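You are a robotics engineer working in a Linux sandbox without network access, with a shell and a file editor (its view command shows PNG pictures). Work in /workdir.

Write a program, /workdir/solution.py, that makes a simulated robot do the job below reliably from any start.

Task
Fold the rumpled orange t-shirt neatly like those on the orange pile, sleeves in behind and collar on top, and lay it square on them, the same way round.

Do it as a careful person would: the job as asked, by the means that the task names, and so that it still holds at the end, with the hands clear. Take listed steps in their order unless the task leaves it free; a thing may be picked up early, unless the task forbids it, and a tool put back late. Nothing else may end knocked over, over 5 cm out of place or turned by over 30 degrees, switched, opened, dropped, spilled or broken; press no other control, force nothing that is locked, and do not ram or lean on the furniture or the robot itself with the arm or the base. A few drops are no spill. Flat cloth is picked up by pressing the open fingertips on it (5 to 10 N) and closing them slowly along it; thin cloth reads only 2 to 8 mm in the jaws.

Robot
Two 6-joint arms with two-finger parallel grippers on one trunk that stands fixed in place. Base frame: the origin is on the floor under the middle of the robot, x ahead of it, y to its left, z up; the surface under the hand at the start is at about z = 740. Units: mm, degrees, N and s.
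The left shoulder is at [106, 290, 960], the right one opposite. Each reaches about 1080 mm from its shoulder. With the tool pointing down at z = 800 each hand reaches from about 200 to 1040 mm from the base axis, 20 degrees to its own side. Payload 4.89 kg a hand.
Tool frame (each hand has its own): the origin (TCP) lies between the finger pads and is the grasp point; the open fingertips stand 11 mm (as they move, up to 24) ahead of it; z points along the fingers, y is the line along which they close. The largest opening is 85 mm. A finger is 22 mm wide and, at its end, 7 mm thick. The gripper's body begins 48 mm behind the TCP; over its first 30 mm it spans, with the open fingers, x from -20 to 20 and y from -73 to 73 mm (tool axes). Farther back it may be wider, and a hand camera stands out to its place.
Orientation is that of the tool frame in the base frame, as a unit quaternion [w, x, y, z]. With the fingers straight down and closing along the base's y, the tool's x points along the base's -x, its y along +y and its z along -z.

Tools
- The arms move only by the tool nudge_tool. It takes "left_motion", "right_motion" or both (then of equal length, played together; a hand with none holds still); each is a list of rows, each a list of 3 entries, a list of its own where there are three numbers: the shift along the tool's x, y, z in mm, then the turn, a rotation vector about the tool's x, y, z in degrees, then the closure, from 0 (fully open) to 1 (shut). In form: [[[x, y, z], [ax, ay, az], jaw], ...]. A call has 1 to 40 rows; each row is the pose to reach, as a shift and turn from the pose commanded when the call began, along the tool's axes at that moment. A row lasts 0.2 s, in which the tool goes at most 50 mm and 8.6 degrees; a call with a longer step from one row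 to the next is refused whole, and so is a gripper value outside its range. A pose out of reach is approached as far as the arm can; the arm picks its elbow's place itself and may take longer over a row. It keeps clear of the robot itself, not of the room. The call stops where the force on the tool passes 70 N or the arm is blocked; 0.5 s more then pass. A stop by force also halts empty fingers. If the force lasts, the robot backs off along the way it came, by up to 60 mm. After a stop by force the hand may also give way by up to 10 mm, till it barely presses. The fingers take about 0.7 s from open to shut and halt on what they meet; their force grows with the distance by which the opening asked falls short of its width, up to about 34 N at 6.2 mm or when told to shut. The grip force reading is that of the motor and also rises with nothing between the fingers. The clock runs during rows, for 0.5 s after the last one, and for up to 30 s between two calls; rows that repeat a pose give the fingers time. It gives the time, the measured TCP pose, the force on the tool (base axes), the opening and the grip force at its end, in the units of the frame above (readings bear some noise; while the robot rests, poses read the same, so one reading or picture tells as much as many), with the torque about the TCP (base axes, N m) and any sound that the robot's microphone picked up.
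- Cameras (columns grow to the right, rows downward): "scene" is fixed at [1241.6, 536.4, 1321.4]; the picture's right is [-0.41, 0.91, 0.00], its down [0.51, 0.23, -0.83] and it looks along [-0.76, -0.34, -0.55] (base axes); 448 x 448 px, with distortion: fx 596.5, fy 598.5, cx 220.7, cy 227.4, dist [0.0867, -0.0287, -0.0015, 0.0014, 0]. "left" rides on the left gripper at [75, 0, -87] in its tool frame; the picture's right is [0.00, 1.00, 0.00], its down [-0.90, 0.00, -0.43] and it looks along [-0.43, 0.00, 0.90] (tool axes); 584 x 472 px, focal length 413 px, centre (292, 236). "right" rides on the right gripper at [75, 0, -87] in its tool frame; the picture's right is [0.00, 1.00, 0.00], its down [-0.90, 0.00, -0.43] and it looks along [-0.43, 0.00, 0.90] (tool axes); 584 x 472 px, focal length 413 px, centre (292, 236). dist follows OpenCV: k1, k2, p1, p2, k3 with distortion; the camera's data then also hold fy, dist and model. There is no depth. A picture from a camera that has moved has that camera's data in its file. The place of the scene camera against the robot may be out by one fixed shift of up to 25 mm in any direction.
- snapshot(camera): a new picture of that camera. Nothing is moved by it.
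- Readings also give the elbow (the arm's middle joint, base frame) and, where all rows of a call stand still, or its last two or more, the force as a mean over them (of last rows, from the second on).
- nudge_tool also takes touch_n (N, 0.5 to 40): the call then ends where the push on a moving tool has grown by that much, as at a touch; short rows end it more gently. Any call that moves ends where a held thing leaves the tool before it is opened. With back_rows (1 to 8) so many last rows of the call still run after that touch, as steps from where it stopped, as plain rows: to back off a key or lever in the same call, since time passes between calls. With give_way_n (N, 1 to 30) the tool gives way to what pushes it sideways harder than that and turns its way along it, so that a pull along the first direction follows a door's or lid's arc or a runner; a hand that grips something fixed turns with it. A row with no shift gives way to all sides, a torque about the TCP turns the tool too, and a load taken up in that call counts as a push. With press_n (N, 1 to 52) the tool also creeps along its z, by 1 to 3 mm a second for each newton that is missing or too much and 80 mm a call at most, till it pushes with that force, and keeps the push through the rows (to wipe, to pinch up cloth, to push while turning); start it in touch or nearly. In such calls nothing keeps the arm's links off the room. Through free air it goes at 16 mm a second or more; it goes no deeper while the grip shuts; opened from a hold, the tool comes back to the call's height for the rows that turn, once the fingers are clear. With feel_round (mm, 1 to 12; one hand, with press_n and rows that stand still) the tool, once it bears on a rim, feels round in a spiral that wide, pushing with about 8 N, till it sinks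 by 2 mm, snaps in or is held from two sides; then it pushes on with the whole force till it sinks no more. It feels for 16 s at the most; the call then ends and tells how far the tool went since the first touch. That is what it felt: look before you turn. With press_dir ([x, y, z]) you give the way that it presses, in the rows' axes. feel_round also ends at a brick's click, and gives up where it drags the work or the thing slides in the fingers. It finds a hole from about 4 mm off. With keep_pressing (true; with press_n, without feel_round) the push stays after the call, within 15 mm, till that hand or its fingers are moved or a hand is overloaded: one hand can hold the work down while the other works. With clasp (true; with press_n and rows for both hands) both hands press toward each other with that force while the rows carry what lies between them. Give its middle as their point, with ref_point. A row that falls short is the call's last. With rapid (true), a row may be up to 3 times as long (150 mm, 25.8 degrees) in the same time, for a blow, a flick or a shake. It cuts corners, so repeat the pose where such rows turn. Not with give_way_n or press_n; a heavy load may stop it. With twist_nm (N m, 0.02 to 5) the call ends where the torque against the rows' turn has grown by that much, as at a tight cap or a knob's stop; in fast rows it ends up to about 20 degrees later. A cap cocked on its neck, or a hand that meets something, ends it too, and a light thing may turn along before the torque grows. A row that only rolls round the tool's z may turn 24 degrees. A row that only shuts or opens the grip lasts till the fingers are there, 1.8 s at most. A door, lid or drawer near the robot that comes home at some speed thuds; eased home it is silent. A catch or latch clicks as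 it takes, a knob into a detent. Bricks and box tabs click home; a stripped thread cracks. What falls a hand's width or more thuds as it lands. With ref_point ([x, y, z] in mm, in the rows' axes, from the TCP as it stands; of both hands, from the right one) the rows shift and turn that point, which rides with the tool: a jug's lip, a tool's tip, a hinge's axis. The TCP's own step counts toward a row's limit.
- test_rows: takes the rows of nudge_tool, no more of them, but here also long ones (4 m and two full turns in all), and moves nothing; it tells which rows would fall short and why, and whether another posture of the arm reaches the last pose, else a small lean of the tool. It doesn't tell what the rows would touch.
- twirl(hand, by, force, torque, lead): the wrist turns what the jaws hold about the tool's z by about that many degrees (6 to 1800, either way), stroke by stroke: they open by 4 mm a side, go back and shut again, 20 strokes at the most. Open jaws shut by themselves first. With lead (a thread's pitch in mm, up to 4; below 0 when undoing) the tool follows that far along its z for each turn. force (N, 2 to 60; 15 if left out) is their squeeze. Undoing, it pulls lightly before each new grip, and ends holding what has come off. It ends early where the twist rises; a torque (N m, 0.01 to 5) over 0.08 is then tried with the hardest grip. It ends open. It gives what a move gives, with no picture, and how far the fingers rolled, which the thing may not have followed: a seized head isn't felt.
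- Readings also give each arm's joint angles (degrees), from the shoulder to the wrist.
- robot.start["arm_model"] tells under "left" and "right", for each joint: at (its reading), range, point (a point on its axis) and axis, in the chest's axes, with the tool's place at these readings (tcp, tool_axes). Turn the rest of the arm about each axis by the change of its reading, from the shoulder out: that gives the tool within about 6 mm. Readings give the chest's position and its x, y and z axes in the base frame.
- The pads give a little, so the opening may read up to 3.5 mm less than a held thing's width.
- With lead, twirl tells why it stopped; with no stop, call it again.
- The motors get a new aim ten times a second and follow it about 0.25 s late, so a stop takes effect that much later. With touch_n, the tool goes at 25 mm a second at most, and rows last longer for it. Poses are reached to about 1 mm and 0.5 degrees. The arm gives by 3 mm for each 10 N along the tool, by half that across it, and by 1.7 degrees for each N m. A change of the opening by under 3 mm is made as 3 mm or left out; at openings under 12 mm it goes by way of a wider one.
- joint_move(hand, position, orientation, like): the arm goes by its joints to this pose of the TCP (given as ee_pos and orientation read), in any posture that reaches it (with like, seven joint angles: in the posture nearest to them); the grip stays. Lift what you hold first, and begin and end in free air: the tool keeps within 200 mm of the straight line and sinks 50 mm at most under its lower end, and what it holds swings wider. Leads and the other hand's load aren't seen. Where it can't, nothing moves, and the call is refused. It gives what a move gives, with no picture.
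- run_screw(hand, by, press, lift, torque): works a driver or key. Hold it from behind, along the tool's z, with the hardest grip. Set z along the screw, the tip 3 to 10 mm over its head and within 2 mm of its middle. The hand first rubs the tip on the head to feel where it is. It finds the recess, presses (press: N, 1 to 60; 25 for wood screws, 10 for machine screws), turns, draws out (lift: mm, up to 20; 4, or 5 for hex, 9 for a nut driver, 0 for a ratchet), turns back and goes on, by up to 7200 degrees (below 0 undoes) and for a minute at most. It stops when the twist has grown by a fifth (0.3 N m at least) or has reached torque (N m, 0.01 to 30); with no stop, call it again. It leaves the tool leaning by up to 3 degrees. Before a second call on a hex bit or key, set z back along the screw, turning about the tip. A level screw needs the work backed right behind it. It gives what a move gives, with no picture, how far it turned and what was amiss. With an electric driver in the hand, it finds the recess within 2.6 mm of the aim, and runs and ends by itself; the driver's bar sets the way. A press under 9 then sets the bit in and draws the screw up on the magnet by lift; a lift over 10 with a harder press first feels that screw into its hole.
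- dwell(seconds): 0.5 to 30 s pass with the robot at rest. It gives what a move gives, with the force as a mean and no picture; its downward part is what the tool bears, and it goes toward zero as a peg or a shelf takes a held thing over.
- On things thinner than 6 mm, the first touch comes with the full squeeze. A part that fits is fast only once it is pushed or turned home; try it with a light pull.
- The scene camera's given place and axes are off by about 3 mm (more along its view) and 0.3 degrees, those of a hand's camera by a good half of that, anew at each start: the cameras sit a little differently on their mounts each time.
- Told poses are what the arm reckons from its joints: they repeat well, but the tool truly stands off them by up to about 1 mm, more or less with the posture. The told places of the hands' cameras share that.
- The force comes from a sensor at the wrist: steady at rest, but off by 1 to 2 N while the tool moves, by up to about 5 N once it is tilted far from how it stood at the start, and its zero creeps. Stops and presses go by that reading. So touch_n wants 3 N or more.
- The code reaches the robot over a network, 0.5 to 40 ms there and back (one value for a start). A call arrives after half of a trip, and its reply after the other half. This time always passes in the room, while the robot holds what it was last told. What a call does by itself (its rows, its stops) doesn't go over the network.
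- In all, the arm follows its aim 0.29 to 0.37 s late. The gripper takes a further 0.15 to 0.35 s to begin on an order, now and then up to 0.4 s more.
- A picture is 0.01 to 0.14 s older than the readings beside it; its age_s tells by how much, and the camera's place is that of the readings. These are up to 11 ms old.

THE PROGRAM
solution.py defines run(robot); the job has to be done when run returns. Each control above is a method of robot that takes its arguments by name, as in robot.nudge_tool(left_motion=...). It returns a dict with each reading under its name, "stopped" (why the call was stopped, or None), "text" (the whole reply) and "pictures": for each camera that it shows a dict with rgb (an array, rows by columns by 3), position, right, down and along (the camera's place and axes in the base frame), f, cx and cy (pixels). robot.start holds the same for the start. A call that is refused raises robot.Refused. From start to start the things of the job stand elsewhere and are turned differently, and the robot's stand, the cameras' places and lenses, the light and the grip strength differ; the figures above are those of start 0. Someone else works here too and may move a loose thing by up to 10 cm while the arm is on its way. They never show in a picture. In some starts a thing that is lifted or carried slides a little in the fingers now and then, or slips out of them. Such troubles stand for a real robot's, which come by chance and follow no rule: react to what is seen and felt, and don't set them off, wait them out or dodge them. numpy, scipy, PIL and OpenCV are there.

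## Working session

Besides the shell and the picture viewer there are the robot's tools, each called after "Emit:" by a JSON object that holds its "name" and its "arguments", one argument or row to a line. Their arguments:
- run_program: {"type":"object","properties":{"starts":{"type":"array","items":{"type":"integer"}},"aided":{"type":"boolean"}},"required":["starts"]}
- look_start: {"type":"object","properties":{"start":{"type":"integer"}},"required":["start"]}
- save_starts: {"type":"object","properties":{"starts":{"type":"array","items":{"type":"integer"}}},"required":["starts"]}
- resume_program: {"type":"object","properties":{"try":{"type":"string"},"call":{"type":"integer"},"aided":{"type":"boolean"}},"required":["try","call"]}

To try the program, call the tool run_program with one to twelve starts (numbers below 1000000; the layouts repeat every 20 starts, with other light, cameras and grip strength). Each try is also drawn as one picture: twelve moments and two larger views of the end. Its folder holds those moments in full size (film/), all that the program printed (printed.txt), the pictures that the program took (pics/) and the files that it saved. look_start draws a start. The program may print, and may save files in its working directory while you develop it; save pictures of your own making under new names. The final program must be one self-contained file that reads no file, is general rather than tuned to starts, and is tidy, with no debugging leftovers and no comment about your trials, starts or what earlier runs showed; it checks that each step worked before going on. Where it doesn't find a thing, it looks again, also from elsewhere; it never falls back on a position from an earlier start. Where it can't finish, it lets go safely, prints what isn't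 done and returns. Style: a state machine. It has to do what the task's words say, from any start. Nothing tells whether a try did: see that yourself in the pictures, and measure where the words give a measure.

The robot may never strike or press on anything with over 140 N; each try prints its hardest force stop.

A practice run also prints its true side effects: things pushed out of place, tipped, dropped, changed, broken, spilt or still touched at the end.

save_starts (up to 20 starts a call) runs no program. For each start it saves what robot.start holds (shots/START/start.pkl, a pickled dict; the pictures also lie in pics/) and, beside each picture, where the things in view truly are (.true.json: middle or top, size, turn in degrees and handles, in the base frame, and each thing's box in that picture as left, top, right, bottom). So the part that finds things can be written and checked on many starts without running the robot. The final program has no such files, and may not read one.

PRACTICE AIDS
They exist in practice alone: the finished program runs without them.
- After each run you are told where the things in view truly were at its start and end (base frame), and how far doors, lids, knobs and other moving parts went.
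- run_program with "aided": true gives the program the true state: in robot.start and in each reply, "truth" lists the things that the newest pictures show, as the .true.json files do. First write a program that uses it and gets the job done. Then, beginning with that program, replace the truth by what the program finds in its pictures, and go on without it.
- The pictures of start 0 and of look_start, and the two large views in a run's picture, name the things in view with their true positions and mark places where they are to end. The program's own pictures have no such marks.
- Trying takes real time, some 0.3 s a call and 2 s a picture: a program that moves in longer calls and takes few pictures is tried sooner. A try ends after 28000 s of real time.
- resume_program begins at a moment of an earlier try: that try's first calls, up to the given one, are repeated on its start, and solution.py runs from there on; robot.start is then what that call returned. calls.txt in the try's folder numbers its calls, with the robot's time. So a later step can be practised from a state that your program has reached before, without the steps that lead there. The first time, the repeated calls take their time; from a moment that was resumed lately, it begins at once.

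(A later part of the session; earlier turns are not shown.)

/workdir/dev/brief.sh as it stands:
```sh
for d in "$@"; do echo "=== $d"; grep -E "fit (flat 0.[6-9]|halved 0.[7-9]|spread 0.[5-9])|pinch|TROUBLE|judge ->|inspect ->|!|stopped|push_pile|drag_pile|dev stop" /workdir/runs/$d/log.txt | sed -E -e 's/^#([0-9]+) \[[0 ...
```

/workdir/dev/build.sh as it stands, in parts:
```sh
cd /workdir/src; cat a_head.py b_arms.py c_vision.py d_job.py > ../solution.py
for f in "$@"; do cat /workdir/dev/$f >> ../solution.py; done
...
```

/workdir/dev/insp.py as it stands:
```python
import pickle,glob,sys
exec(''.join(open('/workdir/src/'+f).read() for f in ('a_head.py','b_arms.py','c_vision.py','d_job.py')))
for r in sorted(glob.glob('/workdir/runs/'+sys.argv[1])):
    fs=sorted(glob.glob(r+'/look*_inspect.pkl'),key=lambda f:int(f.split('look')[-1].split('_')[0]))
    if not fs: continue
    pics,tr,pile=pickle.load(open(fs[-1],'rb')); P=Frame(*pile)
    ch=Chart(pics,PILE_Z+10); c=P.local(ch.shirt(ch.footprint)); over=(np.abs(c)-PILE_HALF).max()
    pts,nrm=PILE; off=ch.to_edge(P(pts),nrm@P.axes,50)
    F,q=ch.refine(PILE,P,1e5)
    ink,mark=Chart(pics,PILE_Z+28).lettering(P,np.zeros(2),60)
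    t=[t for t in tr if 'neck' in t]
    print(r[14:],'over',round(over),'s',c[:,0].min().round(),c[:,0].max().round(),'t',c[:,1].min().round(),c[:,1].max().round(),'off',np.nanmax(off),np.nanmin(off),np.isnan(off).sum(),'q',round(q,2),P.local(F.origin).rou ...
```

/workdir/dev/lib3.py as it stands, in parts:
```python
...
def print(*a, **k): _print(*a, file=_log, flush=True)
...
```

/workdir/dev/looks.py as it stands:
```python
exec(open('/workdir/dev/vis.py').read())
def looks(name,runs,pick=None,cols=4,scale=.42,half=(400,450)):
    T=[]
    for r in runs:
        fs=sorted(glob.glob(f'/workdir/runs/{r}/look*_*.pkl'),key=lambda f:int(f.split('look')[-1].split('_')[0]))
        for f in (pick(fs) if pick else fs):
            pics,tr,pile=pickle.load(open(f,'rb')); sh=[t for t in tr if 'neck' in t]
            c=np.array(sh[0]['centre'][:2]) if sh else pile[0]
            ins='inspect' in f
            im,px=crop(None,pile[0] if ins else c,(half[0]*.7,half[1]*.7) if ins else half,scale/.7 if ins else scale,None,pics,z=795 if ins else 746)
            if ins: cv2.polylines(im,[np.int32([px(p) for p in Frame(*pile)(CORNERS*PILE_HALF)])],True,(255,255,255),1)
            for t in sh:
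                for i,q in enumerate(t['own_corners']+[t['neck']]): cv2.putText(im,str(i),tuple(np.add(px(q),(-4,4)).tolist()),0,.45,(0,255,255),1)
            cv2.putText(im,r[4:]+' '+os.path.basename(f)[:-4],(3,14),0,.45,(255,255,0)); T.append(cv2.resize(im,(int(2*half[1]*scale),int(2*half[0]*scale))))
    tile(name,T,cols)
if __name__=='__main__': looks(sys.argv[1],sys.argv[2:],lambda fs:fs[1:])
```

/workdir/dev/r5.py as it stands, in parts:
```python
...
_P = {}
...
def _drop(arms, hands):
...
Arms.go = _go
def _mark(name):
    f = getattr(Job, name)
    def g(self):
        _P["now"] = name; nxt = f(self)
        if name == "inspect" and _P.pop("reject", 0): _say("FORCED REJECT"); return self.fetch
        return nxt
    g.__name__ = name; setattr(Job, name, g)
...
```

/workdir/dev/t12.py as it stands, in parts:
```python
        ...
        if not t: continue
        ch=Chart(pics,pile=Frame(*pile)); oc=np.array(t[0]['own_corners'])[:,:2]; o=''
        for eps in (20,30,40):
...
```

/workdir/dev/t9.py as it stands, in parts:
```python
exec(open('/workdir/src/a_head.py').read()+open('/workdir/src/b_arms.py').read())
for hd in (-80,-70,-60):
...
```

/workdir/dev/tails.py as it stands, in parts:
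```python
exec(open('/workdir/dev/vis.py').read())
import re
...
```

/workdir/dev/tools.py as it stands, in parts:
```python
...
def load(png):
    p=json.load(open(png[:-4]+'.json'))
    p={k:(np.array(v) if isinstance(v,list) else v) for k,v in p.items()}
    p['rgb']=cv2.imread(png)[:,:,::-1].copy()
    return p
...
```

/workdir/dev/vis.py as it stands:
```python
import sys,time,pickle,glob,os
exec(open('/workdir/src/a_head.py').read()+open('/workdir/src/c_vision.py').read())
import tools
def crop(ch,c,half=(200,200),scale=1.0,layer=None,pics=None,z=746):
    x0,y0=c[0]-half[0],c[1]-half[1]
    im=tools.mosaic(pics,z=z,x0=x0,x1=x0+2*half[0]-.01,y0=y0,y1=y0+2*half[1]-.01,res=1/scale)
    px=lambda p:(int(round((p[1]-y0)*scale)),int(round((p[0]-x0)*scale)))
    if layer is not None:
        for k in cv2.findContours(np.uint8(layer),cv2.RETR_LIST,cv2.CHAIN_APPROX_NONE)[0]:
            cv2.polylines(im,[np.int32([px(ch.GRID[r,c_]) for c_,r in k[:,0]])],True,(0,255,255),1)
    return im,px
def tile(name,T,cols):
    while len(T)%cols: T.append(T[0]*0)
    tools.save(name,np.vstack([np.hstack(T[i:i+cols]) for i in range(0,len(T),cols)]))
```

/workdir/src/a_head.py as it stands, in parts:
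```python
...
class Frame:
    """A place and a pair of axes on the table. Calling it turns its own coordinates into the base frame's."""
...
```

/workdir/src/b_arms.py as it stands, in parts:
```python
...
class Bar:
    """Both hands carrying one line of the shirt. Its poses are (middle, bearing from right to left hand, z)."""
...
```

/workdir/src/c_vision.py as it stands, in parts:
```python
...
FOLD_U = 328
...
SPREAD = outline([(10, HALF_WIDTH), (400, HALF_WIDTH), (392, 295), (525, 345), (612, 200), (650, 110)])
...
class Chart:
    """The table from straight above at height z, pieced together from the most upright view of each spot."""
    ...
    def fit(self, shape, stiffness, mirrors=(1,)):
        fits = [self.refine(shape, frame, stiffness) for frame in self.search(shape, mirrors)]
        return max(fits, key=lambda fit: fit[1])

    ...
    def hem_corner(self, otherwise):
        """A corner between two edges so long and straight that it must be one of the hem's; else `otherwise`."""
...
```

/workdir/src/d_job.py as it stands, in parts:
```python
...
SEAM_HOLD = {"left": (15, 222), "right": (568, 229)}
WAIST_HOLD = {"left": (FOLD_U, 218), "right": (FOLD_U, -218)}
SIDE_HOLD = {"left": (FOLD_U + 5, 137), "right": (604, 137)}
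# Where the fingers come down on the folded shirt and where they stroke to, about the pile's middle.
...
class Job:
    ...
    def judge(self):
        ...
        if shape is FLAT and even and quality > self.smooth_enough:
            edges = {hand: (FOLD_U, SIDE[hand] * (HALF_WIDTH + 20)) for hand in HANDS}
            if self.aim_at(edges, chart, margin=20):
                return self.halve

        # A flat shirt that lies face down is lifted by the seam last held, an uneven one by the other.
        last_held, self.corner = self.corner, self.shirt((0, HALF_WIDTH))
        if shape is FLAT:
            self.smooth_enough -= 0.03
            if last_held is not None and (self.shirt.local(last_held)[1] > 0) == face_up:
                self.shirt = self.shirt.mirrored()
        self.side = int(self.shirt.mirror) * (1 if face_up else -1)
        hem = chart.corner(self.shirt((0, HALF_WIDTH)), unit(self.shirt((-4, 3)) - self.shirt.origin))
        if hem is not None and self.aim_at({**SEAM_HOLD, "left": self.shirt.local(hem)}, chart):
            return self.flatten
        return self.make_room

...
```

View /workdir/pics/l.png

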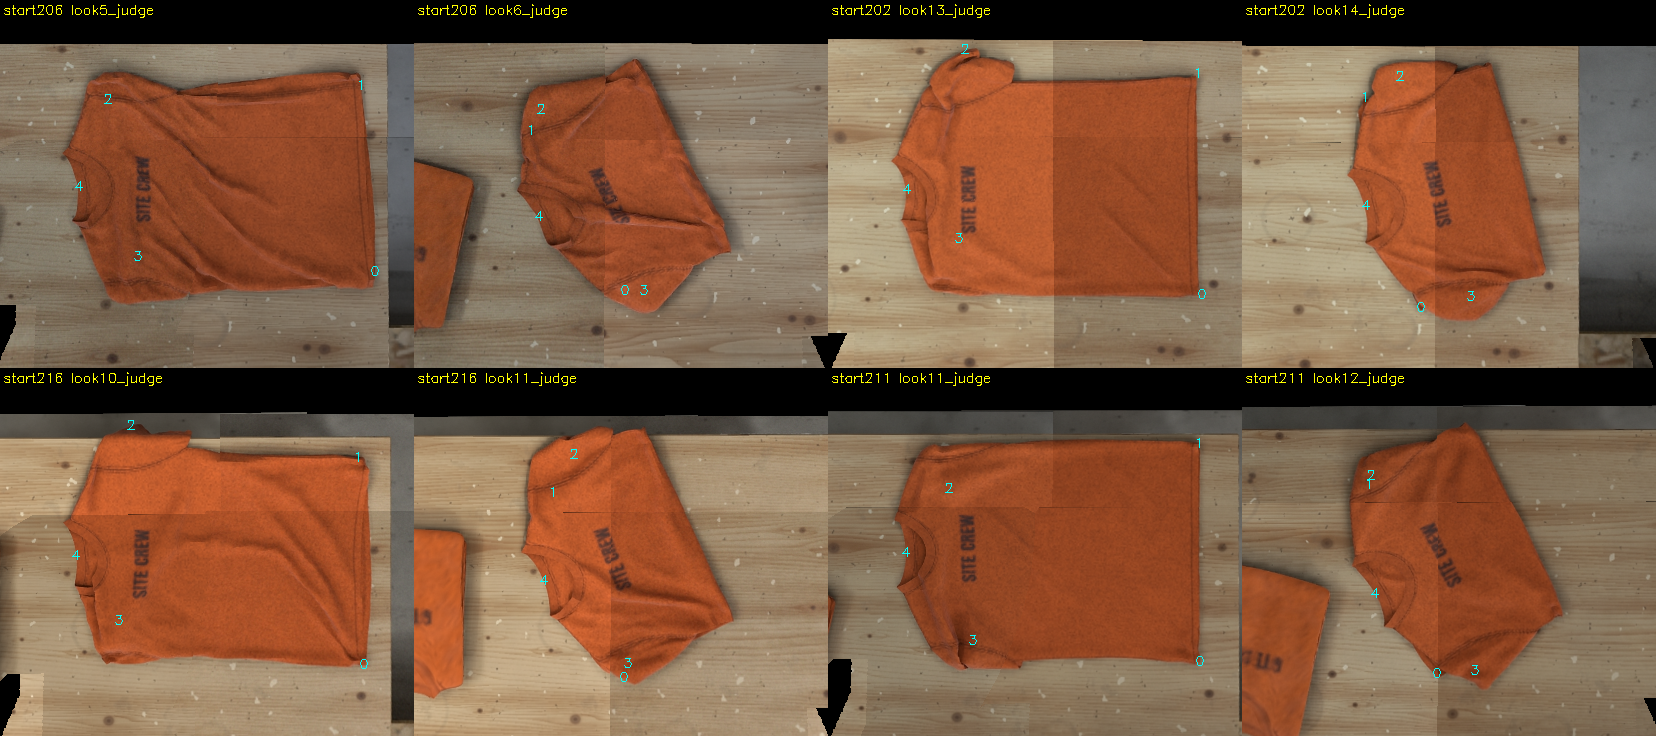

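```bash
cd /workdir/runs; for d in 03[0123]_*; do echo "$d flat: $(grep -E 'fit flat 0.[7-9]' $d/log.txt | awk '{print $3}' | tr '\n' ' ') halved: $(grep -E 'fit halved 0.[89]' $d/log.txt | awk '{print $3}' | tr '\n' ' ') open: $(grep -A3 'judge -> halve' $d/log.txt | grep truth | awk '{print $(NF-1)}' | tr '\n' ' ') top: $(grep -A2 'inspect ->' $d/log.txt | grep truth | awk '{print $NF-779}' | tr '\n' ' ')"; done
```

```text
030_start63 flat: 0.88  halved: 0.88 0.88  open: 0.86  top: 51 
030_start64 flat: 0.81  halved: 0.92  open: 0.85  top: 58 
030_start65 flat: 0.89  halved: 0.92  open: 0.89  top: 42 
030_start67 flat: 0.75 0.93  halved: 0.86  open: 0.87  top: 55 
030_start70 flat: 0.93  halved: 0.89  open: 0.87  top: 41 
030_start75 flat: 0.8  halved:  open: 0.8  top: 
031_start80 flat: 0.91  halved: 0.85  open: 0.87  top: 60 
031_start83 flat: 0.94  halved: 0.85 0.85  open: 0.84  top: 52 39 
031_start84 flat: 0.83  halved:  open:  top: 
031_start89 flat: 0.9  halved: 0.91 0.89  open: 0.87  top: 55 
031_start95 flat: 0.88  halved: 0.88 0.88  open: 0.86  top: 46 43 
031_start99 flat: 0.83 0.9  halved: 0.84  open: 0.87  top: 48 43 
032_start200 flat: 0.91  halved: 0.9  open: 0.85  top: 52 39 
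032_start201 flat: 0.96  halved: 0.89  open: 0.87  top: 37 39 
032_start204 flat: 0.94  halved: 0.91  open: 0.86  top: 49 36 
032_start209 flat: 0.91  halved: 0.91 0.91  open: 0.86  top: 51 39 
032_start214 flat: 0.88  halved: 0.82 0.82  open: 0.86  top: 46 38 
032_start215 flat: 0.94  halved: 0.91 0.91  open: 0.87  top: 47 47 
033_start202 flat: 0.98 0.85 0.96  halved: 0.89 0.89  open: 0.86 0.86  top: 42 
033_start206 flat: 0.78 0.88  halved: 0.92  open: 0.83  top: 45 
033_start208 flat: 0.94 0.98  halved: 0.96 0.96  open: 0.86 0.88  top: 35 
033_start211 flat: 0.82 0.93  halved: 0.96  open: 0.86  top: 39 
033_start212 flat: 0.88  halved: 0.87  open: 0.89  top: 38 
033_start216 flat: 0.93 0.77 0.92  halved: 0.9 0.9 0.94  open: 0.85 0.83  top: 44 
```

```bash
cd /workdir/src; python3 - <<'E'
def sub(f,a,b):
    s=open(f).read(); assert s.count(a)==1,(f,a,s.count(a)); open(f,'w').write(s.replace(a,b))
d='d_job.py'
sub(d,'SIDE_HOLD = {"left": (FOLD_U + 5, 137), "right": (604, 137)}','SIDE_HOLD = {"left": (FOLD_U + 5, 135), "right": (604, 132)}')
sub(d,'self.smooth_enough -= 0.03','self.smooth_enough -= 0.015')
sub('../dev/r5.py','''def _mark(name):''','''_lift0 = Bar.lift
def _lift(self, *a, **k):
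    _lift0(self, *a, **k)
    if "drop" in _P and _P["drop"][:2] == (_P.get("now"), "lift"): _drop(self.arms, _P.pop("drop")[2])
Bar.lift = _lift
def _mark(name):''')
E
cd ../dev; cat > ev.py <<'E'
EVENTS = {13: dict(drop=("unfold", "lift", ["right"])), 17: dict(skip=1), 18: dict(drop=("flatten", "lift", ["left", "right"])),
          14: dict(reject=1), 15: dict(drop=("stack", 2, ["right"])), 9: dict(drop=("halve", "lift", ["left"]))}
E
bash all.sh | grep -E "layout|LOOP|Error|REACH|JOINT|STEP|Trace" | tr '\n' ' '; python3 - <<'E'
import pickle,glob
exec(''.join(open('/workdir/src/'+f).read() for f in ('a_head.py','b_arms.py','c_vision.py','d_job.py')))
for f in ('033_start211/look4','033_start211/look5','033_start212/look10','033_start212/look13','033_start212/look6'):
    pics,tr,pile=pickle.load(open(f'/workdir/runs/{f}_judge.pkl','rb')); print(Chart(pics,pile=Frame(*pile)).hem_corner(None))
E
bash build.sh hook.py r5.py ev.py
```

```text
layout 0 layout 1 layout 2 layout 3 layout 4 layout 5 layout 6 layout 7 layout 8 layout 9 layout 10 layout 11 layout 12 layout 13 layout 14 layout 15 layout 16 layout 17 layout 18 layout 19 [348. 600.]
None
[ 342. -108.]
[768. -18.]
None
```

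Emit:
{"name": "run_program", "arguments": {
  "starts": [213,217,218,234,235,229],
  "aided": true
}}

```text
start 213: the program ran to its end; ended at 671 s after 358 calls; force stops 0; side effects: none; picture: runs/034_start213/film.png
truly, at the start (base frame, mm): orange t-shirt middle [614.0, -75.0, 781.0], its own corners (two of the hem, then the upper outer ends) [[501.0, 12.0, 742.0], [621.0, -58.0, 741.0], [507.0, -119.0, 743.0], [576.0, 22.0, 741.0]], the middle of its top edge [743.0, -132.0, 749.0], 13% lying open; folded orange t-shirt middle [592.0, -372.0, 769.0], turned -95.0 degrees; folded orange t-shirt middle [608.0, -386.0, 749.0], turned -97.0 degrees
truly, at the end (base frame, mm): orange t-shirt middle [448.0, 133.0, 750.0], its own corners (two of the hem, then the upper outer ends) [[475.0, 495.0, 745.0], [639.0, 341.0, 742.0], [505.0, -84.0, 748.0], [611.0, 100.0, 745.0]], the middle of its top edge [370.0, -138.0, 742.0], 46% lying open
unfold: the shirt slipped from a hand
sim 671.1 real 4603

start 217: the program ran to its end; ended at 167 s after 92 calls; force stops 0; side effects: none; picture: runs/034_start217/film.png
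truly, at the start (base frame, mm): orange t-shirt middle [628.0, -61.0, 781.0], its own corners (two of the hem, then the upper outer ends) [[521.0, 33.0, 742.0], [636.0, -45.0, 741.0], [519.0, -98.0, 743.0], [596.0, 39.0, 741.0]], the middle of its top edge [753.0, -125.0, 749.0], 13% lying open; folded orange t-shirt middle [545.0, -388.0, 769.0], turned -93.0 degrees; folded orange t-shirt middle [562.0, -400.0, 749.0], turned -96.0 degrees
truly, at the end (base frame, mm): orange t-shirt middle [525.0, -386.0, 790.0], its own corners (two of the hem, then the upper outer ends) [[675.0, -345.0, 781.0], [662.0, -431.0, 781.0], [582.0, -338.0, 780.0], [568.0, -415.0, 787.0]], the middle of its top edge [710.0, -391.0, 781.0], 29% lying open
The shirt lies folded on the pile.
sim 167.4 real 1679

start 218: the program ran to its end; ended at 285 s after 179 calls; force stops 0; side effects: crew tee on the floor; picture: runs/034_start218/film.png
truly, at the start (base frame, mm): orange t-shirt middle [737.0, -140.0, 781.0], its own corners (two of the hem, then the upper outer ends) [[627.0, -50.0, 742.0], [744.0, -123.0, 741.0], [629.0, -180.0, 743.0], [702.0, -42.0, 741.0]], the middle of its top edge [864.0, -200.0, 749.0], 13% lying open; folded orange t-shirt middle [642.0, -439.0, 769.0], turned -105.0 degrees; folded orange t-shirt middle [654.0, -444.0, 749.0], turned -108.0 degrees
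truly, at the end (base frame, mm): orange t-shirt middle [260.0, 251.0, 21.0], its own corners (two of the hem, then the upper outer ends) [[313.0, 567.0, 5.0], [225.0, 581.0, 3.0], [-20.0, 175.0, 67.0], [384.0, 93.0, 6.0]], the middle of its top edge [240.0, -25.0, 36.0], 46% lying open
flatten: the shirt slipped from a hand
fetch: the fingers caught no cloth
fetch: the fingers caught no cloth
fetch: the fingers caught no cloth
fetch: the fingers caught no cloth
fetch: the fingers caught no cloth
fetch: the fingers caught no cloth
sim 284.8 real 2396

start 234: the program ran to its end; ended at 461 s after 263 calls; force stops 0; side effects: none; picture: runs/034_start234/film.png
truly, at the start (base frame, mm): orange t-shirt middle [669.0, -439.0, 781.0], its own corners (two of the hem, then the upper outer ends) [[543.0, -371.0, 742.0], [672.0, -421.0, 741.0], [570.0, -498.0, 743.0], [615.0, -348.0, 741.0]], the middle of its top edge [805.0, -473.0, 749.0], 13% lying open
truly, at the end (base frame, mm): orange t-shirt middle [595.0, 73.0, 748.0], its own corners (two of the hem, then the upper outer ends) [[849.0, 1.0, 742.0], [433.0, -124.0, 746.0], [382.0, -70.0, 747.0], [837.0, 74.0, 753.0]], the middle of its top edge [654.0, -109.0, 749.0], 48% lying open
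sim 461.2 real 2830

start 235: the program ran to its end; ended at 552 s after 310 calls; force stops 0; side effects: none; picture: runs/034_start235/film.png
truly, at the start (base frame, mm): orange t-shirt middle [824.0, -233.0, 781.0], its own corners (two of the hem, then the upper outer ends) [[681.0, -227.0, 742.0], [819.0, -215.0, 741.0], [761.0, -329.0, 743.0], [736.0, -175.0, 741.0]], the middle of its top edge [961.0, -204.0, 749.0], 13% lying open; folded orange t-shirt middle [940.0, -498.0, 769.0], turned -98.0 degrees
truly, at the end (base frame, mm): orange t-shirt middle [921.0, -499.0, 791.0], its own corners (two of the hem, then the upper outer ends) [[1063.0, -474.0, 789.0], [1024.0, -590.0, 784.0], [979.0, -456.0, 780.0], [969.0, -539.0, 785.0]], the middle of its top edge [1104.0, -524.0, 781.0], 30% lying open
stack: the shirt slipped from a hand
The shirt lies folded on the pile.
sim 552.1 real 3585

start 229: the program ran to its end; ended at 547 s after 293 calls; force stops 0; side effects: none; picture: runs/034_start229/film.png
truly, at the start (base frame, mm): orange t-shirt middle [760.0, -54.0, 781.0], its own corners (two of the hem, then the upper outer ends) [[648.0, 34.0, 742.0], [767.0, -37.0, 741.0], [653.0, -96.0, 743.0], [723.0, 44.0, 741.0]], the middle of its top edge [888.0, -112.0, 749.0], 13% lying open; folded orange t-shirt middle [730.0, -335.0, 769.0], turned -70.0 degrees; folded orange t-shirt middle [745.0, -340.0, 749.0], turned -72.0 degrees
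truly, at the end (base frame, mm): orange t-shirt middle [625.0, 176.0, 740.0], its own corners (two of the hem, then the upper outer ends) [[904.0, 127.0, 749.0], [474.0, -32.0, 743.0], [399.0, 21.0, 648.0], [872.0, 201.0, 745.0]], the middle of its top edge [685.0, 9.0, 743.0], 48% lying open
halve: the shirt slipped from a hand
sim 546.8 real 3753
```

```bash
cd /workdir/dev; bash brief.sh 034_start213 034_start217 034_start218 034_start234 034_start235 034_start229; python3 - <<'E'
exec(open('looks.py').read().split("if __name__")[0])
looks('l',['034_start213'],lambda fs:fs[1:],cols=5,scale=.36)
E
grep -E "tips|pinch|pull_taut" ../runs/034_start213/log.txt | cut -c1-200 | sed -E 's/\[[0-9]+s [0-9]+r\]//; s/, 0, 0\]/]/g; s/tips left \[(\[[^]]*\]).*\]\]/tips/' | tr '\n' ' ' | sed 's/ tips/\ntips/g; s/  */ /g'
```

```text
=== 034_start213
#12 >make_room #16 Lw4.8  #24 Lw4.8 R(451,36,y0)w4.8 #27 unfold TROUBLE the shirt slipped from a hand l:[860, 536, 1246, -32, 0, 0] w4.8 r:[796, -193, 1246, -1, 0, 0] w0.0 #42 >make_room #45 Lw4.4  #53 Lw4.0 R(422,148,y0)w3.2  spread 0.51 #66 >make_room #70 Lw4.0  #77 Lw3.6 R(466,92,y0)w2.4  spread 0.53 #91 >make_room #94 Lw2.8  #102 Lw2.8 R(453,127,y0)w7.6  spread 0.58 #116 >make_room #119 Lw3.6  #127 Lw3.6 R(458,78,y0)w2.8  spread 0.53 #140 >make_room #143 Lw3.6  #151 Lw3.6 R(421,53,y0)w6.0  spread 0.53 #164 >make_room #167 Lw3.6  #175 Lw3.6 R(402,50,y0)w3.6  spread 0.5 #188 >make_room #191 Lw4.0  #199 Lw3.6 R(384,48,y0)w5.6  spread 0.51 #212 >make_room #215 Lw3.2  #223 Lw3.2 R(392,60,y0)w5.6  spread 0.52 #235 >make_room #238 Lw3.2  #246 Lw3.2 R(393,65,y0)w5.2  spread 0.51 #259 >make_room #262 Lw4.8  #270 Lw4.0 R(477,79,y0)w5.6 #284 >make_room #287 Lw3.6  #295 Lw3.2 R(480,63,y0)w5.6  spread 0.5 #309 >make_room #312 Lw3.2  #320 Lw3.2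 R(539,67,y0)w5.2  spread 0.56 #334 >make_room #337 Lw3.2  #345 Lw2.8 R(522,41,y0)w3.6  spread 0.55 #358 >make_room dev stop at unfold 

=== 034_start217
#12 >make_room #15 Lw3.0  #23 Lw2.2 R(544,104,y0)w3.3  spread 0.75 #35 >flatten #39 Lw4.4 R(544,-129,y74)w2.2  flat 0.96 #50 >halve #54 Lw3.3 R(382,264,y-2)w4.1  halved 0.98 #65 >stack #69 Lw6.7 R(758,12,y-71)w7.0 #92 >put_pile_back 
   truth [-19, 5] [[128, 55], [120, -32], [35, 56], [25, -21]] [166, 11] [[-169, 140], [-169, -117], [149, -135], [145, 148]] 0.29 836.0
     print 2072.0 [ 0. -2.] 
=== 034_start218
#12 >make_room #15 Lw3.1  #22 Lw3.1 R(568,8,y0)w2.9  spread 0.98 #35 >flatten #38 Lw3.6 R(794,152,y-37)w2.4 #41 flatten TROUBLE the shirt slipped from a hand l:[369, 521, 1380, 90, 0, 0] w0.0 r:[369, -48, 1380, -80, 0, 0] w0.0 #53 >make_room #62 fetch TROUBLE the fingers caught no cloth l:[420, 450, 1100, 0, 0, 0] w84.8 r:[711, -421, 777, 75, 0, 0] w0.0 #74 >make_room #83 fetch TROUBLE the fingers caught no cloth l:[420, 450, 1100, 0, 0, 0] w84.8 r:[710, -421, 777, 75, 0, 0] w0.0 #95 >make_room #104 fetch TROUBLE the fingers caught no cloth l:[420, 450, 1100, 0, 0, 0] w84.8 r:[711, -420, 777, 75, 0, 0] w0.0 #116 >make_room #125 fetch TROUBLE the fingers caught no cloth l:[420, 450, 1100, 0, 0, 0] w84.8 r:[710, -421, 777, 75, 0, 0] w0.0 #137 >make_room #146 fetch TROUBLE the fingers caught no cloth l:[420, 450, 1100, 0, 0, 0] w84.8 r:[709, -421, 777, 75, 0, 0] w0.0 #158 >make_room #167 fetch TROUBLE the fingers caught no cloth l:[420, 450, 1100, 0, 0, 0] w84.8 r:[709, -420, 777, 75, 0, 0] w0.0 #179 >make_room dev stop at unfold 

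=== 034_start234
#12 >make_room #15 Lw4.4  #22 Lw4.0 R(449,-281,y0)w4.4  spread 0.97 #35 >flatten #38 Lw4.4 R(788,-144,y-43)w2.4  flat 0.94 #49 >halve #53 Lw4.4 R(393,-51,y-5)w5.2  halved 0.88 #64 >stack #67 drag  halved 0.88 #75 >stack #79 Lw6.0 R(736,-4,y-79)w7.2 #102 >put_pile_back #106 Lw83.2 R(714,-242,y-72)w6.4 #121 >make_room #126 drag    stopped stopped in row 3 (right hand): the held thing left the tool; the commanded pose is now the measured one #139 >make_room #142 Lw83.2 R(324,-815,y-48)w3.6 #157 >make_room #160 Lw3.2  #167 Lw3.2 R(493,-225,y0)w4.8 #181 >make_room #184 Lw3.2  #191 Lw2.8 R(631,-251,y0)w4.8  spread 0.7 #205 >flatten #208 Lw3.6 R(750,-173,y-47)w2.8  flat 0.71 #219 >flatten #222 Lw2.4 R(826,-303,y89)w4.4  flat 0.75 #233 >flatten #236 Lw3.6 R(381,-302,y-89)w2.4  flat 0.95 #247 >halve #250 Lw4.0 R(395,-94,y4)w3.6  halved 0.85 #261 >stack dev stop at stack 
   truth [-14, 2] [[150, 58], [131, -44], [33, 50], [34, -41]] [161, 9] [[141, 150], [-170, 126], [-168, -133], [149, -136]] 0.28 814.0
     print 2340.0 [-2.  7.]      find_pile True [ 656. -808.] 17.6

=== 034_start235
#12 >make_room #15 Lw3.6  #22 Lw3.2 R(727,-46,y0)w4.8  spread 0.96 #35 >flatten #38 Lw4.4 R(830,40,y128)w2.4  flat 0.86 #49 >flatten #52 Lw2.0 R(433,-74,y85)w2.7  flat 0.99 #63 >halve #66 Lw3.6 R(482,139,y1)w3.2  halved 0.94 #77 >stack #80 drag  halved 0.94 #88 >stack #92 Lw6.8  #96 stack TROUBLE the shirt slipped from a hand l:[712, -398, 1063, -7, 0, 0] w6.5 r:[978, -435, 1063, -8, 0, 10] w0.0 #111 >make_room #116 drag #128 >make_room #131 Lw3.6  #139 Lw3.2 R(625,-10,y0)w6.0  spread 0.55 #153 >make_room #156 Lw4.1  #164 Lw4.1 R(560,-13,y0)w5.3  spread 0.62 #177 >make_room #180 Lw4.1  #190 Lw3.2 R(508,-3,y0)w2.4  halved 0.72  spread 0.6 #203 >make_room #210 Lw3.6  #218 Lw3.2 R(547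,-20,y0)w6.0  spread 0.76 #231 >flatten #234 Lw2.4 R(798,53,y133)w2.4  flat 0.9 #245 >halve #251 Lw3.6 R(471,148,y-2)w3.2  halved 0.97 #262 >stack #265 drag  halved 0.97 #273 >stack #277 Lw5.3 R(778,94,y-64)w7.7 #300 >put_pile_back #304 push #308 push 
   truth [-16, 5] [[122, 50], [98, -72], [35, 56], [36, -28]] [167, 6] [[-181, 126], [-163, -121], [157, -141], [149, 149]] 0.3 822.0
     print 2088.0 [ 8. -1.]      find_pile True [ 939. -499.] -7.3

=== 034_start229
#12 >make_room #15 Lw3.2  #22 Lw3.2 R(671,15,y0)w3.6  spread 0.96 #34 >flatten #37 Lw4.0 R(750,108,y119)w2.0  flat 0.92 #48 >halve #51 Lw4.9 R(435,256,y-5)w4.0 #54 halve TROUBLE the shirt slipped from a hand l:[924, -28, 1170, 20, 10, 0] w0.0 r:[510, -179, 1170, 20, 0, 10] w3.6 #69 >make_room #75 Lw4.0  #82 Lw3.2 R(565,417,y39)w4.9 #95 >make_room #98 Lw4.0  #105 Lw4.0 R(692,284,y16)w4.0  spread 0.68 #120 >make_room #123 Lw4.0  #130 Lw3.6 R(636,157,y0)w3.2  spread 0.53 #144 >make_room #147 Lw3.2  #154 Lw3.2 R(608,32,y0)w4.3  spread 0.87 #167 >flatten #171 Lw4.9 R(791,230,y20)w3.2  flat 0.85 #182 >make_room #188 Lw4.9  #195 Lw4.3 R(584,49,y0)w4.9  spread 0.87 #208 >flatten #211 Lw3.6 R(796,204,y15)w3.2  flat 0.82 #222 >make_room #228 Lw3.2  #235 Lw3.2 R(549,48,y0)w4.0  spread 0.68 #248 >flatten #251 Lw4.3 R(795,189,y9)w2.3  flat 0.96 #262 >halve #265 Lw4.0 R(425,238,y-3)w2.9  halved 0.92 #276 >stack #279 drag  halved 0.93 #287 >stack dev stop at stack #291 push 
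     find_pile True [ 724. -334.] 20.6

 
tips None #16 pinch l:[504, -3, 760, -31] w4.8 r:[420, -452, 1100, 0] w85.2 #24 pinch l:[502, 766, 860, -31] w4.8 r:[451, 36, 760, 0] w4.8 
tips [502. 68.] #45 pinch l:[468, 55, 744, -109] w4.4 r:[420, -450, 1100, 0] w84.8 #53 pinch l:[502, 766, 860, -108] w4.0 r:[422, 148, 760, 0] w3.2 #56 pull_taut 661 l:[857, 506, 1246, -106] w4.0 r:[799, -162, 1246, 2] w3.2 
tips [422. 568.] #70 pinch l:[416, 558, 760, 102] w4.0 r:[420, -450, 1100, 0] w85.2 #77 pinch l:[502, 766, 860, 102] w3.6 r:[466, 92, 742, 0] w2.4 #81 pull_taut 737 l:[861, 544, 1246, 100] w3.6 r:[796, -200, 1246, -2] w2.4 
tips [ 337.8745636 -155.19541824] #94 pinch l:[331, -151, 742, -115] w2.8 r:[420, -599, 1100, 0] w85.2 #102 pinch l:[502, 766, 860, -108] w2.8 r:[453, 127, 760, 0] w7.6 #106 pull_taut 703 l:[859, 527, 1246, -109] w2.8 r:[797, -183, 1246, -1] w7.6 
tips [410. 568.] #119 pinch l:[409, 559, 744, 103] w3.6 r:[420, -450, 1100, 0] w85.2 #127 pinch l:[502, 766, 860, 103] w3.6 r:[458, 78, 760, 0] w2.8 #130 pull_taut 727 l:[860, 539, 1246, 102] w3.6 r:[796, -195, 1246, -1] w2.8 
tips [396. 582.] #143 pinch l:[397, 571, 740, 103] w3.6 r:[420, -450, 1100, 0] w85.2 #151 pinch l:[502, 766, 860, 103] w3.6 r:[421, 53, 760, 0] w6.0 #154 pull_taut 756 l:[862, 553, 1246, 105] w3.6 r:[795, -210, 1246, 1] w6.0 
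tips [394. 580.] #167 pinch l:[394, 570, 740, 100] w3.6 r:[420, -450, 1100, 0] w85.2 #175 pinch l:[502, 766, 860, 100] w3.6 r:[402, 50, 760, 0] w3.6 #178 pull_taut 761 l:[862, 556, 1246, 103] w3.6 r:[795, -212, 1246, 3] w3.6 
tips [400. 582.] #191 pinch l:[400, 571, 740, 99] w4.0 r:[420, -450, 1100, 0] w85.2 #199 pinch l:[502, 766, 860, 99] w3.6 r:[384, 48, 760, 0] w5.6 #202 pull_taut 765 l:[862, 558, 1246, 103] w3.6 r:[794, -214, 1246, 4] w6.0 
tips [400. 582.] #215 pinch l:[396, 571, 740, 101] w3.2 r:[420, -450, 1100, 0] w85.2 #223 pinch l:[502, 766, 860, 101] w3.2 r:[392, 60, 760, 0] w5.6 #225 pull_taut 729 l:[860, 540, 1246, 105] w3.2 r:[796, -196, 1246, 4] w5.6 
tips [398. 578.] #238 pinch l:[399, 566, 740, 102] w3.2 r:[420, -450, 1100, 0] w85.2 #246 pinch l:[502, 766, 860, 102] w3.2 r:[393, 65, 760, 0] w5.2 #249 pull_taut 747 l:[861, 549, 1246, 106] w3.2 r:[795, -205, 1246, 4] w5.6 
tips [400. 584.] #262 pinch l:[398, 572, 740, 99] w4.8 r:[420, -450, 1100, 0] w85.2 #270 pinch l:[502, 766, 860, 99] w4.0 r:[477, 79, 760, 0] w5.6 #274 pull_taut 749 l:[861, 550, 1246, 96] w4.0 r:[795, -206, 1246, -3] w4.4 
tips [414. 578.] #287 pinch l:[407, 565, 742, 97] w3.6 r:[420, -450, 1100, 0] w85.2 #295 pinch l:[502, 766, 860, 97] w3.2 r:[480, 63, 760, 0] w5.6 #299 pull_taut 765 l:[862, 558, 1246, 94] w3.2 r:[794, -214, 1246, -3] w6.0 
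tips [400. 564.] #312 pinch l:[397, 552, 742, 98] w3.2 r:[420, -450, 1100, 0] w84.8 #320 pinch l:[502, 766, 860, 98] w3.2 r:[539, 67, 760, 0] w5.2 #324 pull_taut 762 l:[862, 556, 1246, 90] w3.2 r:[795, -212, 1246, -8] w4.0 
tips [358. 574.] #337 pinch l:[361, 565, 742, 106] w3.2 r:[420, -450, 1100, 0] w85.2 #345 pinch l:[502, 766, 860, 106] w2.8 r:[522, 41, 760, 0] w3.6 #348 pull_taut 763 l:[862, 557, 1246, 99] w2.8 r:[795, -213, 1246, -7] w3.6 
```

View /workdir/pics/l.png

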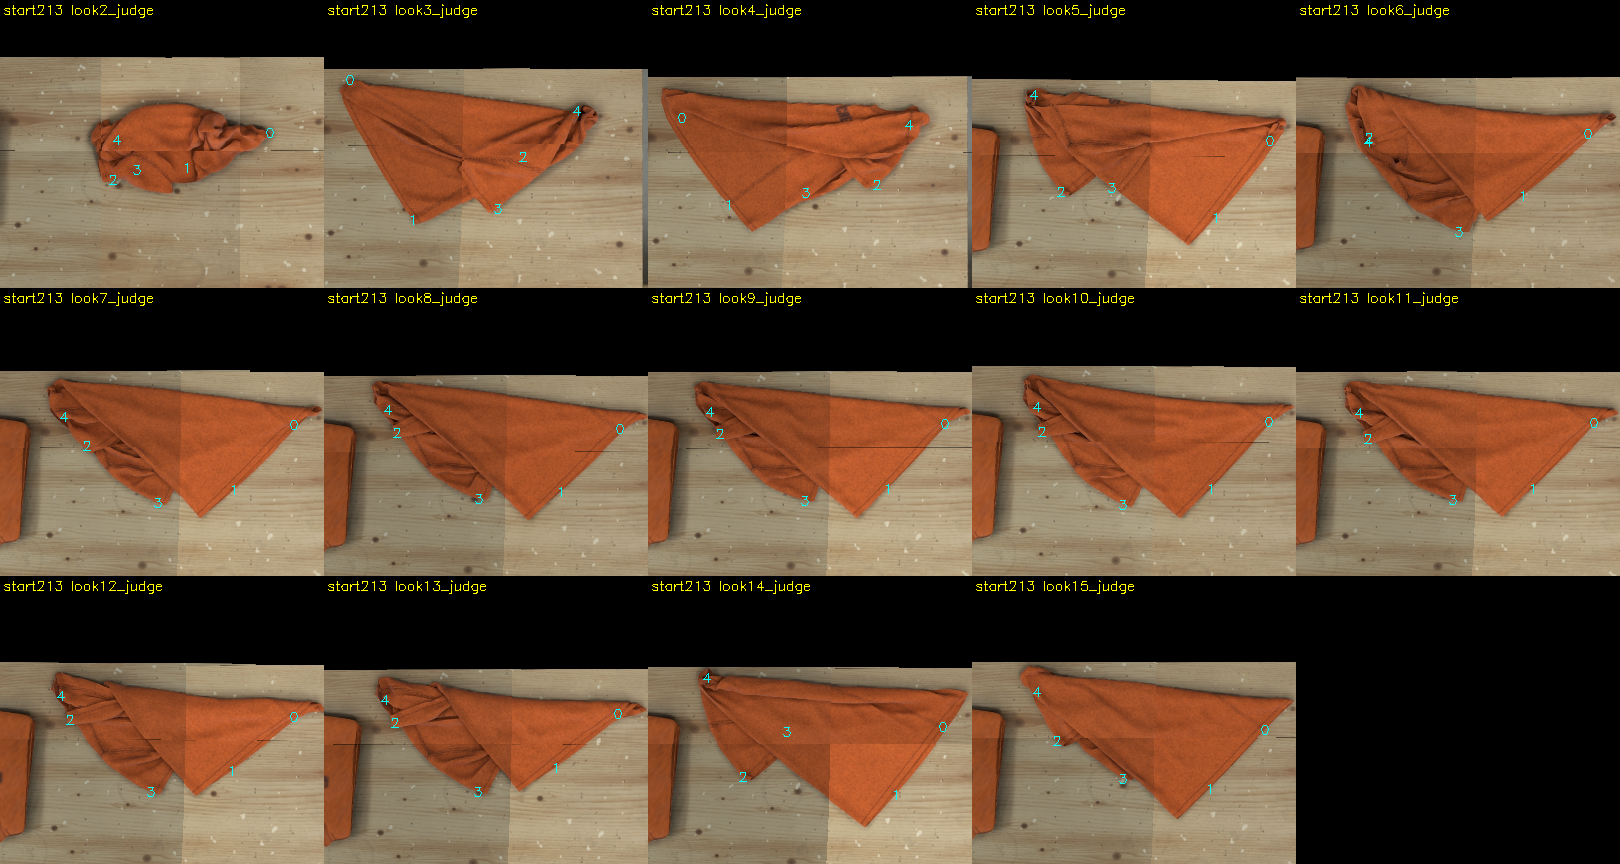

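```bash
cd /workdir/dev; python3 - <<'E'
exec(open('looks.py').read().split("if __name__")[0])
sel={'034_start235':slice(7,13),'034_start229':slice(3,12),'034_start234':slice(7,14)}
looks('l',list(sel),lambda fs:fs[sel[fs[0].split('/')[3]]],cols=6,scale=.3)
E
python3 fin.py f 034_start217 034_start235 034_start234; python3 insp.py '03[34]*'
```

```text
033_start202 over 6 s -189.0 178.0 t -149.0 148.0 off 25.5 -1.5 0 q 0.7 [-1. -2.] -0.4 ink 2328.0 [  4. -10.] 42.0
033_start206 over 10 s -196.0 170.0 t -152.0 150.0 off 14.5 -3.5 0 q 0.63 [ 1. -2.] -1.4 ink 2304.0 [-5.  9.] 45.0
033_start208 over 10 s -184.0 179.0 t -153.0 144.0 off 21.5 -1.5 0 q 0.67 [3. 1.] -0.2 ink 2440.0 [ 3. -7.] 35.0
033_start211 over 5 s -191.0 189.0 t -147.0 146.0 off 24.5 -5.5 0 q 0.67 [-4. -1.] -2.3 ink 2424.0 [  1. -21.] 39.0
033_start212 over 5 s -184.0 178.0 t -148.0 146.0 off 12.5 -1.5 0 q 0.82 [ 1. -2.] -0.3 ink 2012.0 [-6. -6.] 38.0
033_start216 over 10 s -184.0 178.0 t -149.0 153.0 off 20.5 -1.5 0 q 0.65 [ 1. -2.] -0.9 ink 2200.0 [ 1. -7.] 44.0
034_start217 over 8 s -184.0 176.0 t -143.0 151.0 off 14.5 -3.5 0 q 0.8 [3. 3.] -0.3 ink 2072.0 [ 0. -2.] 57.0
034_start234 over 10 s -185.0 174.0 t -141.0 153.0 off 14.5 -2.5 0 q 0.77 [2. 1.] 0.0 ink 2340.0 [-2.  7.] 35.0
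034_start235 over 14 s -188.0 182.0 t -143.0 157.0 off 20.5 -1.5 0 q 0.59 [-1. -3.] -1.3 ink 2088.0 [ 8. -1.] 43.0
```

View /workdir/pics/l.png

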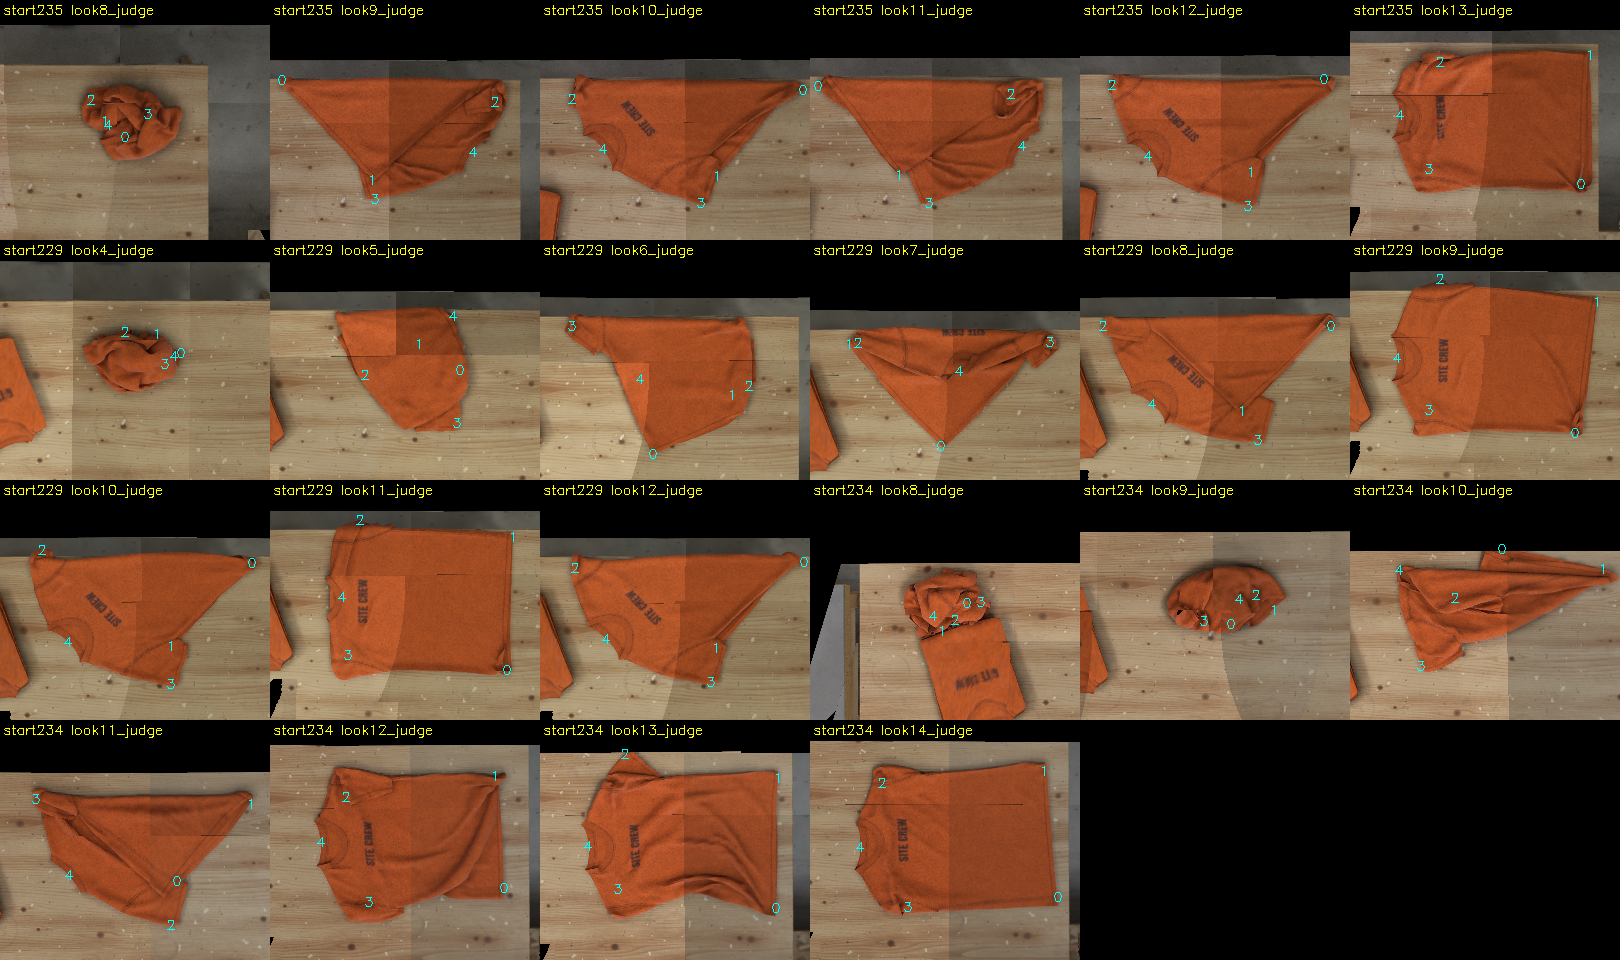

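View /workdir/pics/f.png

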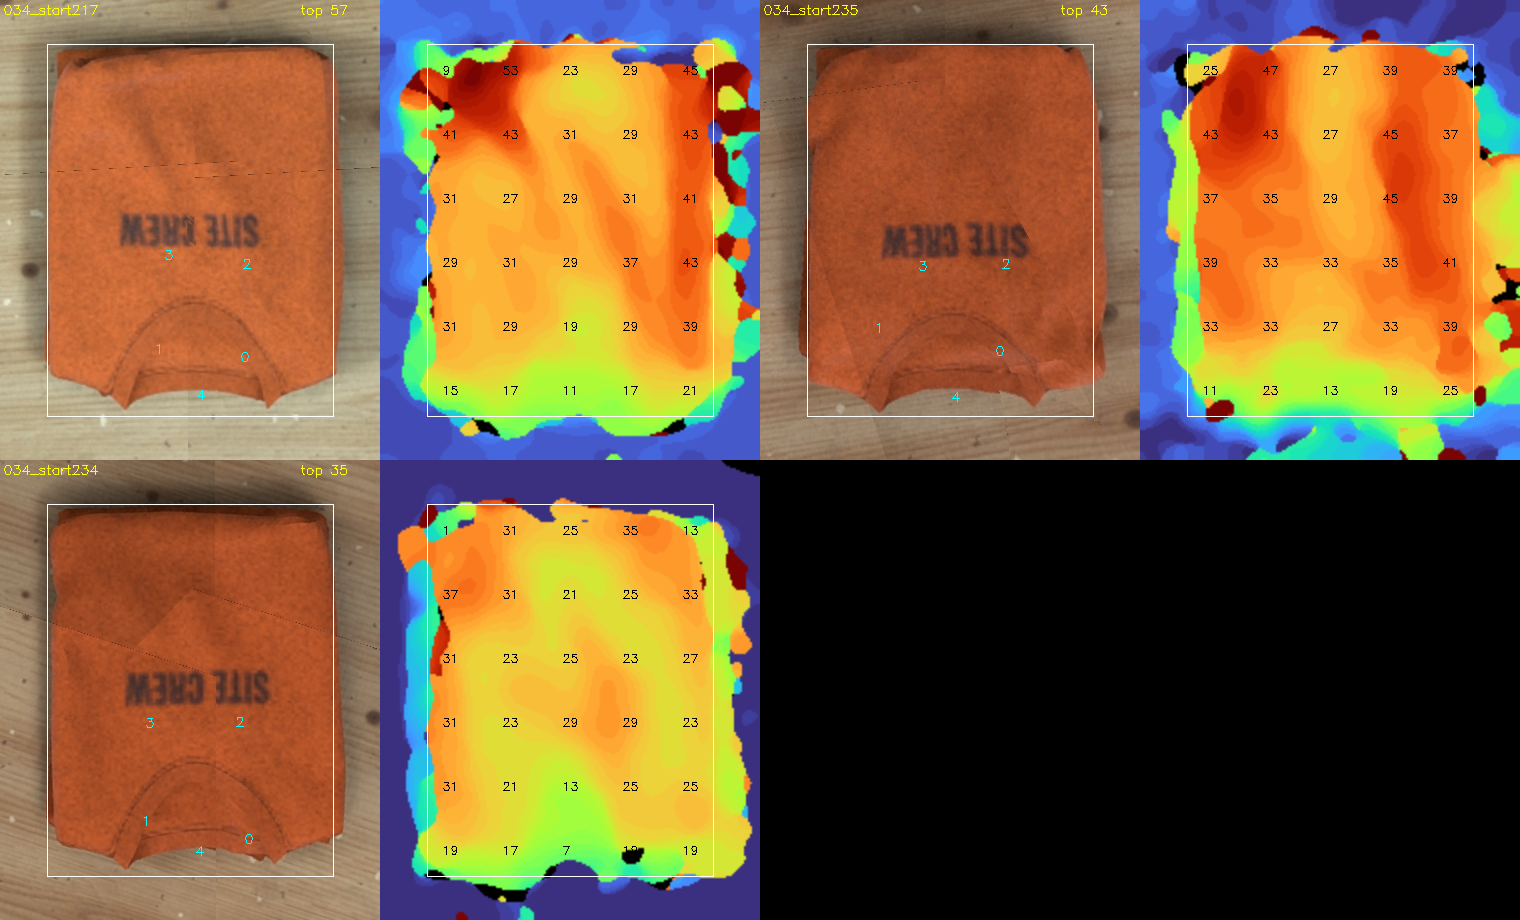

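```bash
cd /workdir/dev; cat > t13.py <<'E'
exec(open('/workdir/dev/vis.py').read())
exec(open('/workdir/src/b_arms.py').read()); exec(open('/workdir/src/d_job.py').read())
S={'033_start211':(4,5,6,7),'033_start212':(7,8,9,10,12,13,14,15),'033_start202':(9,10),'033_start208':(6,),'034_start213':(3,4,5,6,7,12,14,15),'034_start235':(9,10,11),'034_start229':(6,7),'034_start234':(10,)}
T=[]
for r,ks in S.items():
    for k in ks:
        pics,tr,pile=pickle.load(open(f'/workdir/runs/{r}/look{k}_judge.pkl','rb')); t=[t for t in tr if 'neck' in t][0]
        ch=Chart(pics,pile=Frame(*pile)); F,q=ch.fit(SPREAD,400,(1,-1))
        im,px=crop(None,np.array(t['centre'][:2])+(30,0),(300,460),.29,None,pics)
        cv2.polylines(im,[np.int32([px(p) for p in F(SPREAD[0])])],False,(255,255,255),1)
        for p in SEAM_HOLD.values(): cv2.circle(im,px(F(p)),3,(0,255,0),-1)
        for i,p in enumerate(t['own_corners']+[t['neck']]): cv2.putText(im,str(i),tuple(np.add(px(p),(-4,4)).tolist()),0,.4,(0,255,255),1)
        cv2.putText(im,f'{r[9:]}/{k} {q:.2f} h{F.heading:.0f}',(3,12),0,.42,(255,255,0)); T.append(cv2.resize(im,(266,174)))
tile('t',T,6)
E
python3 t13.py
```

```text
(no output)
```

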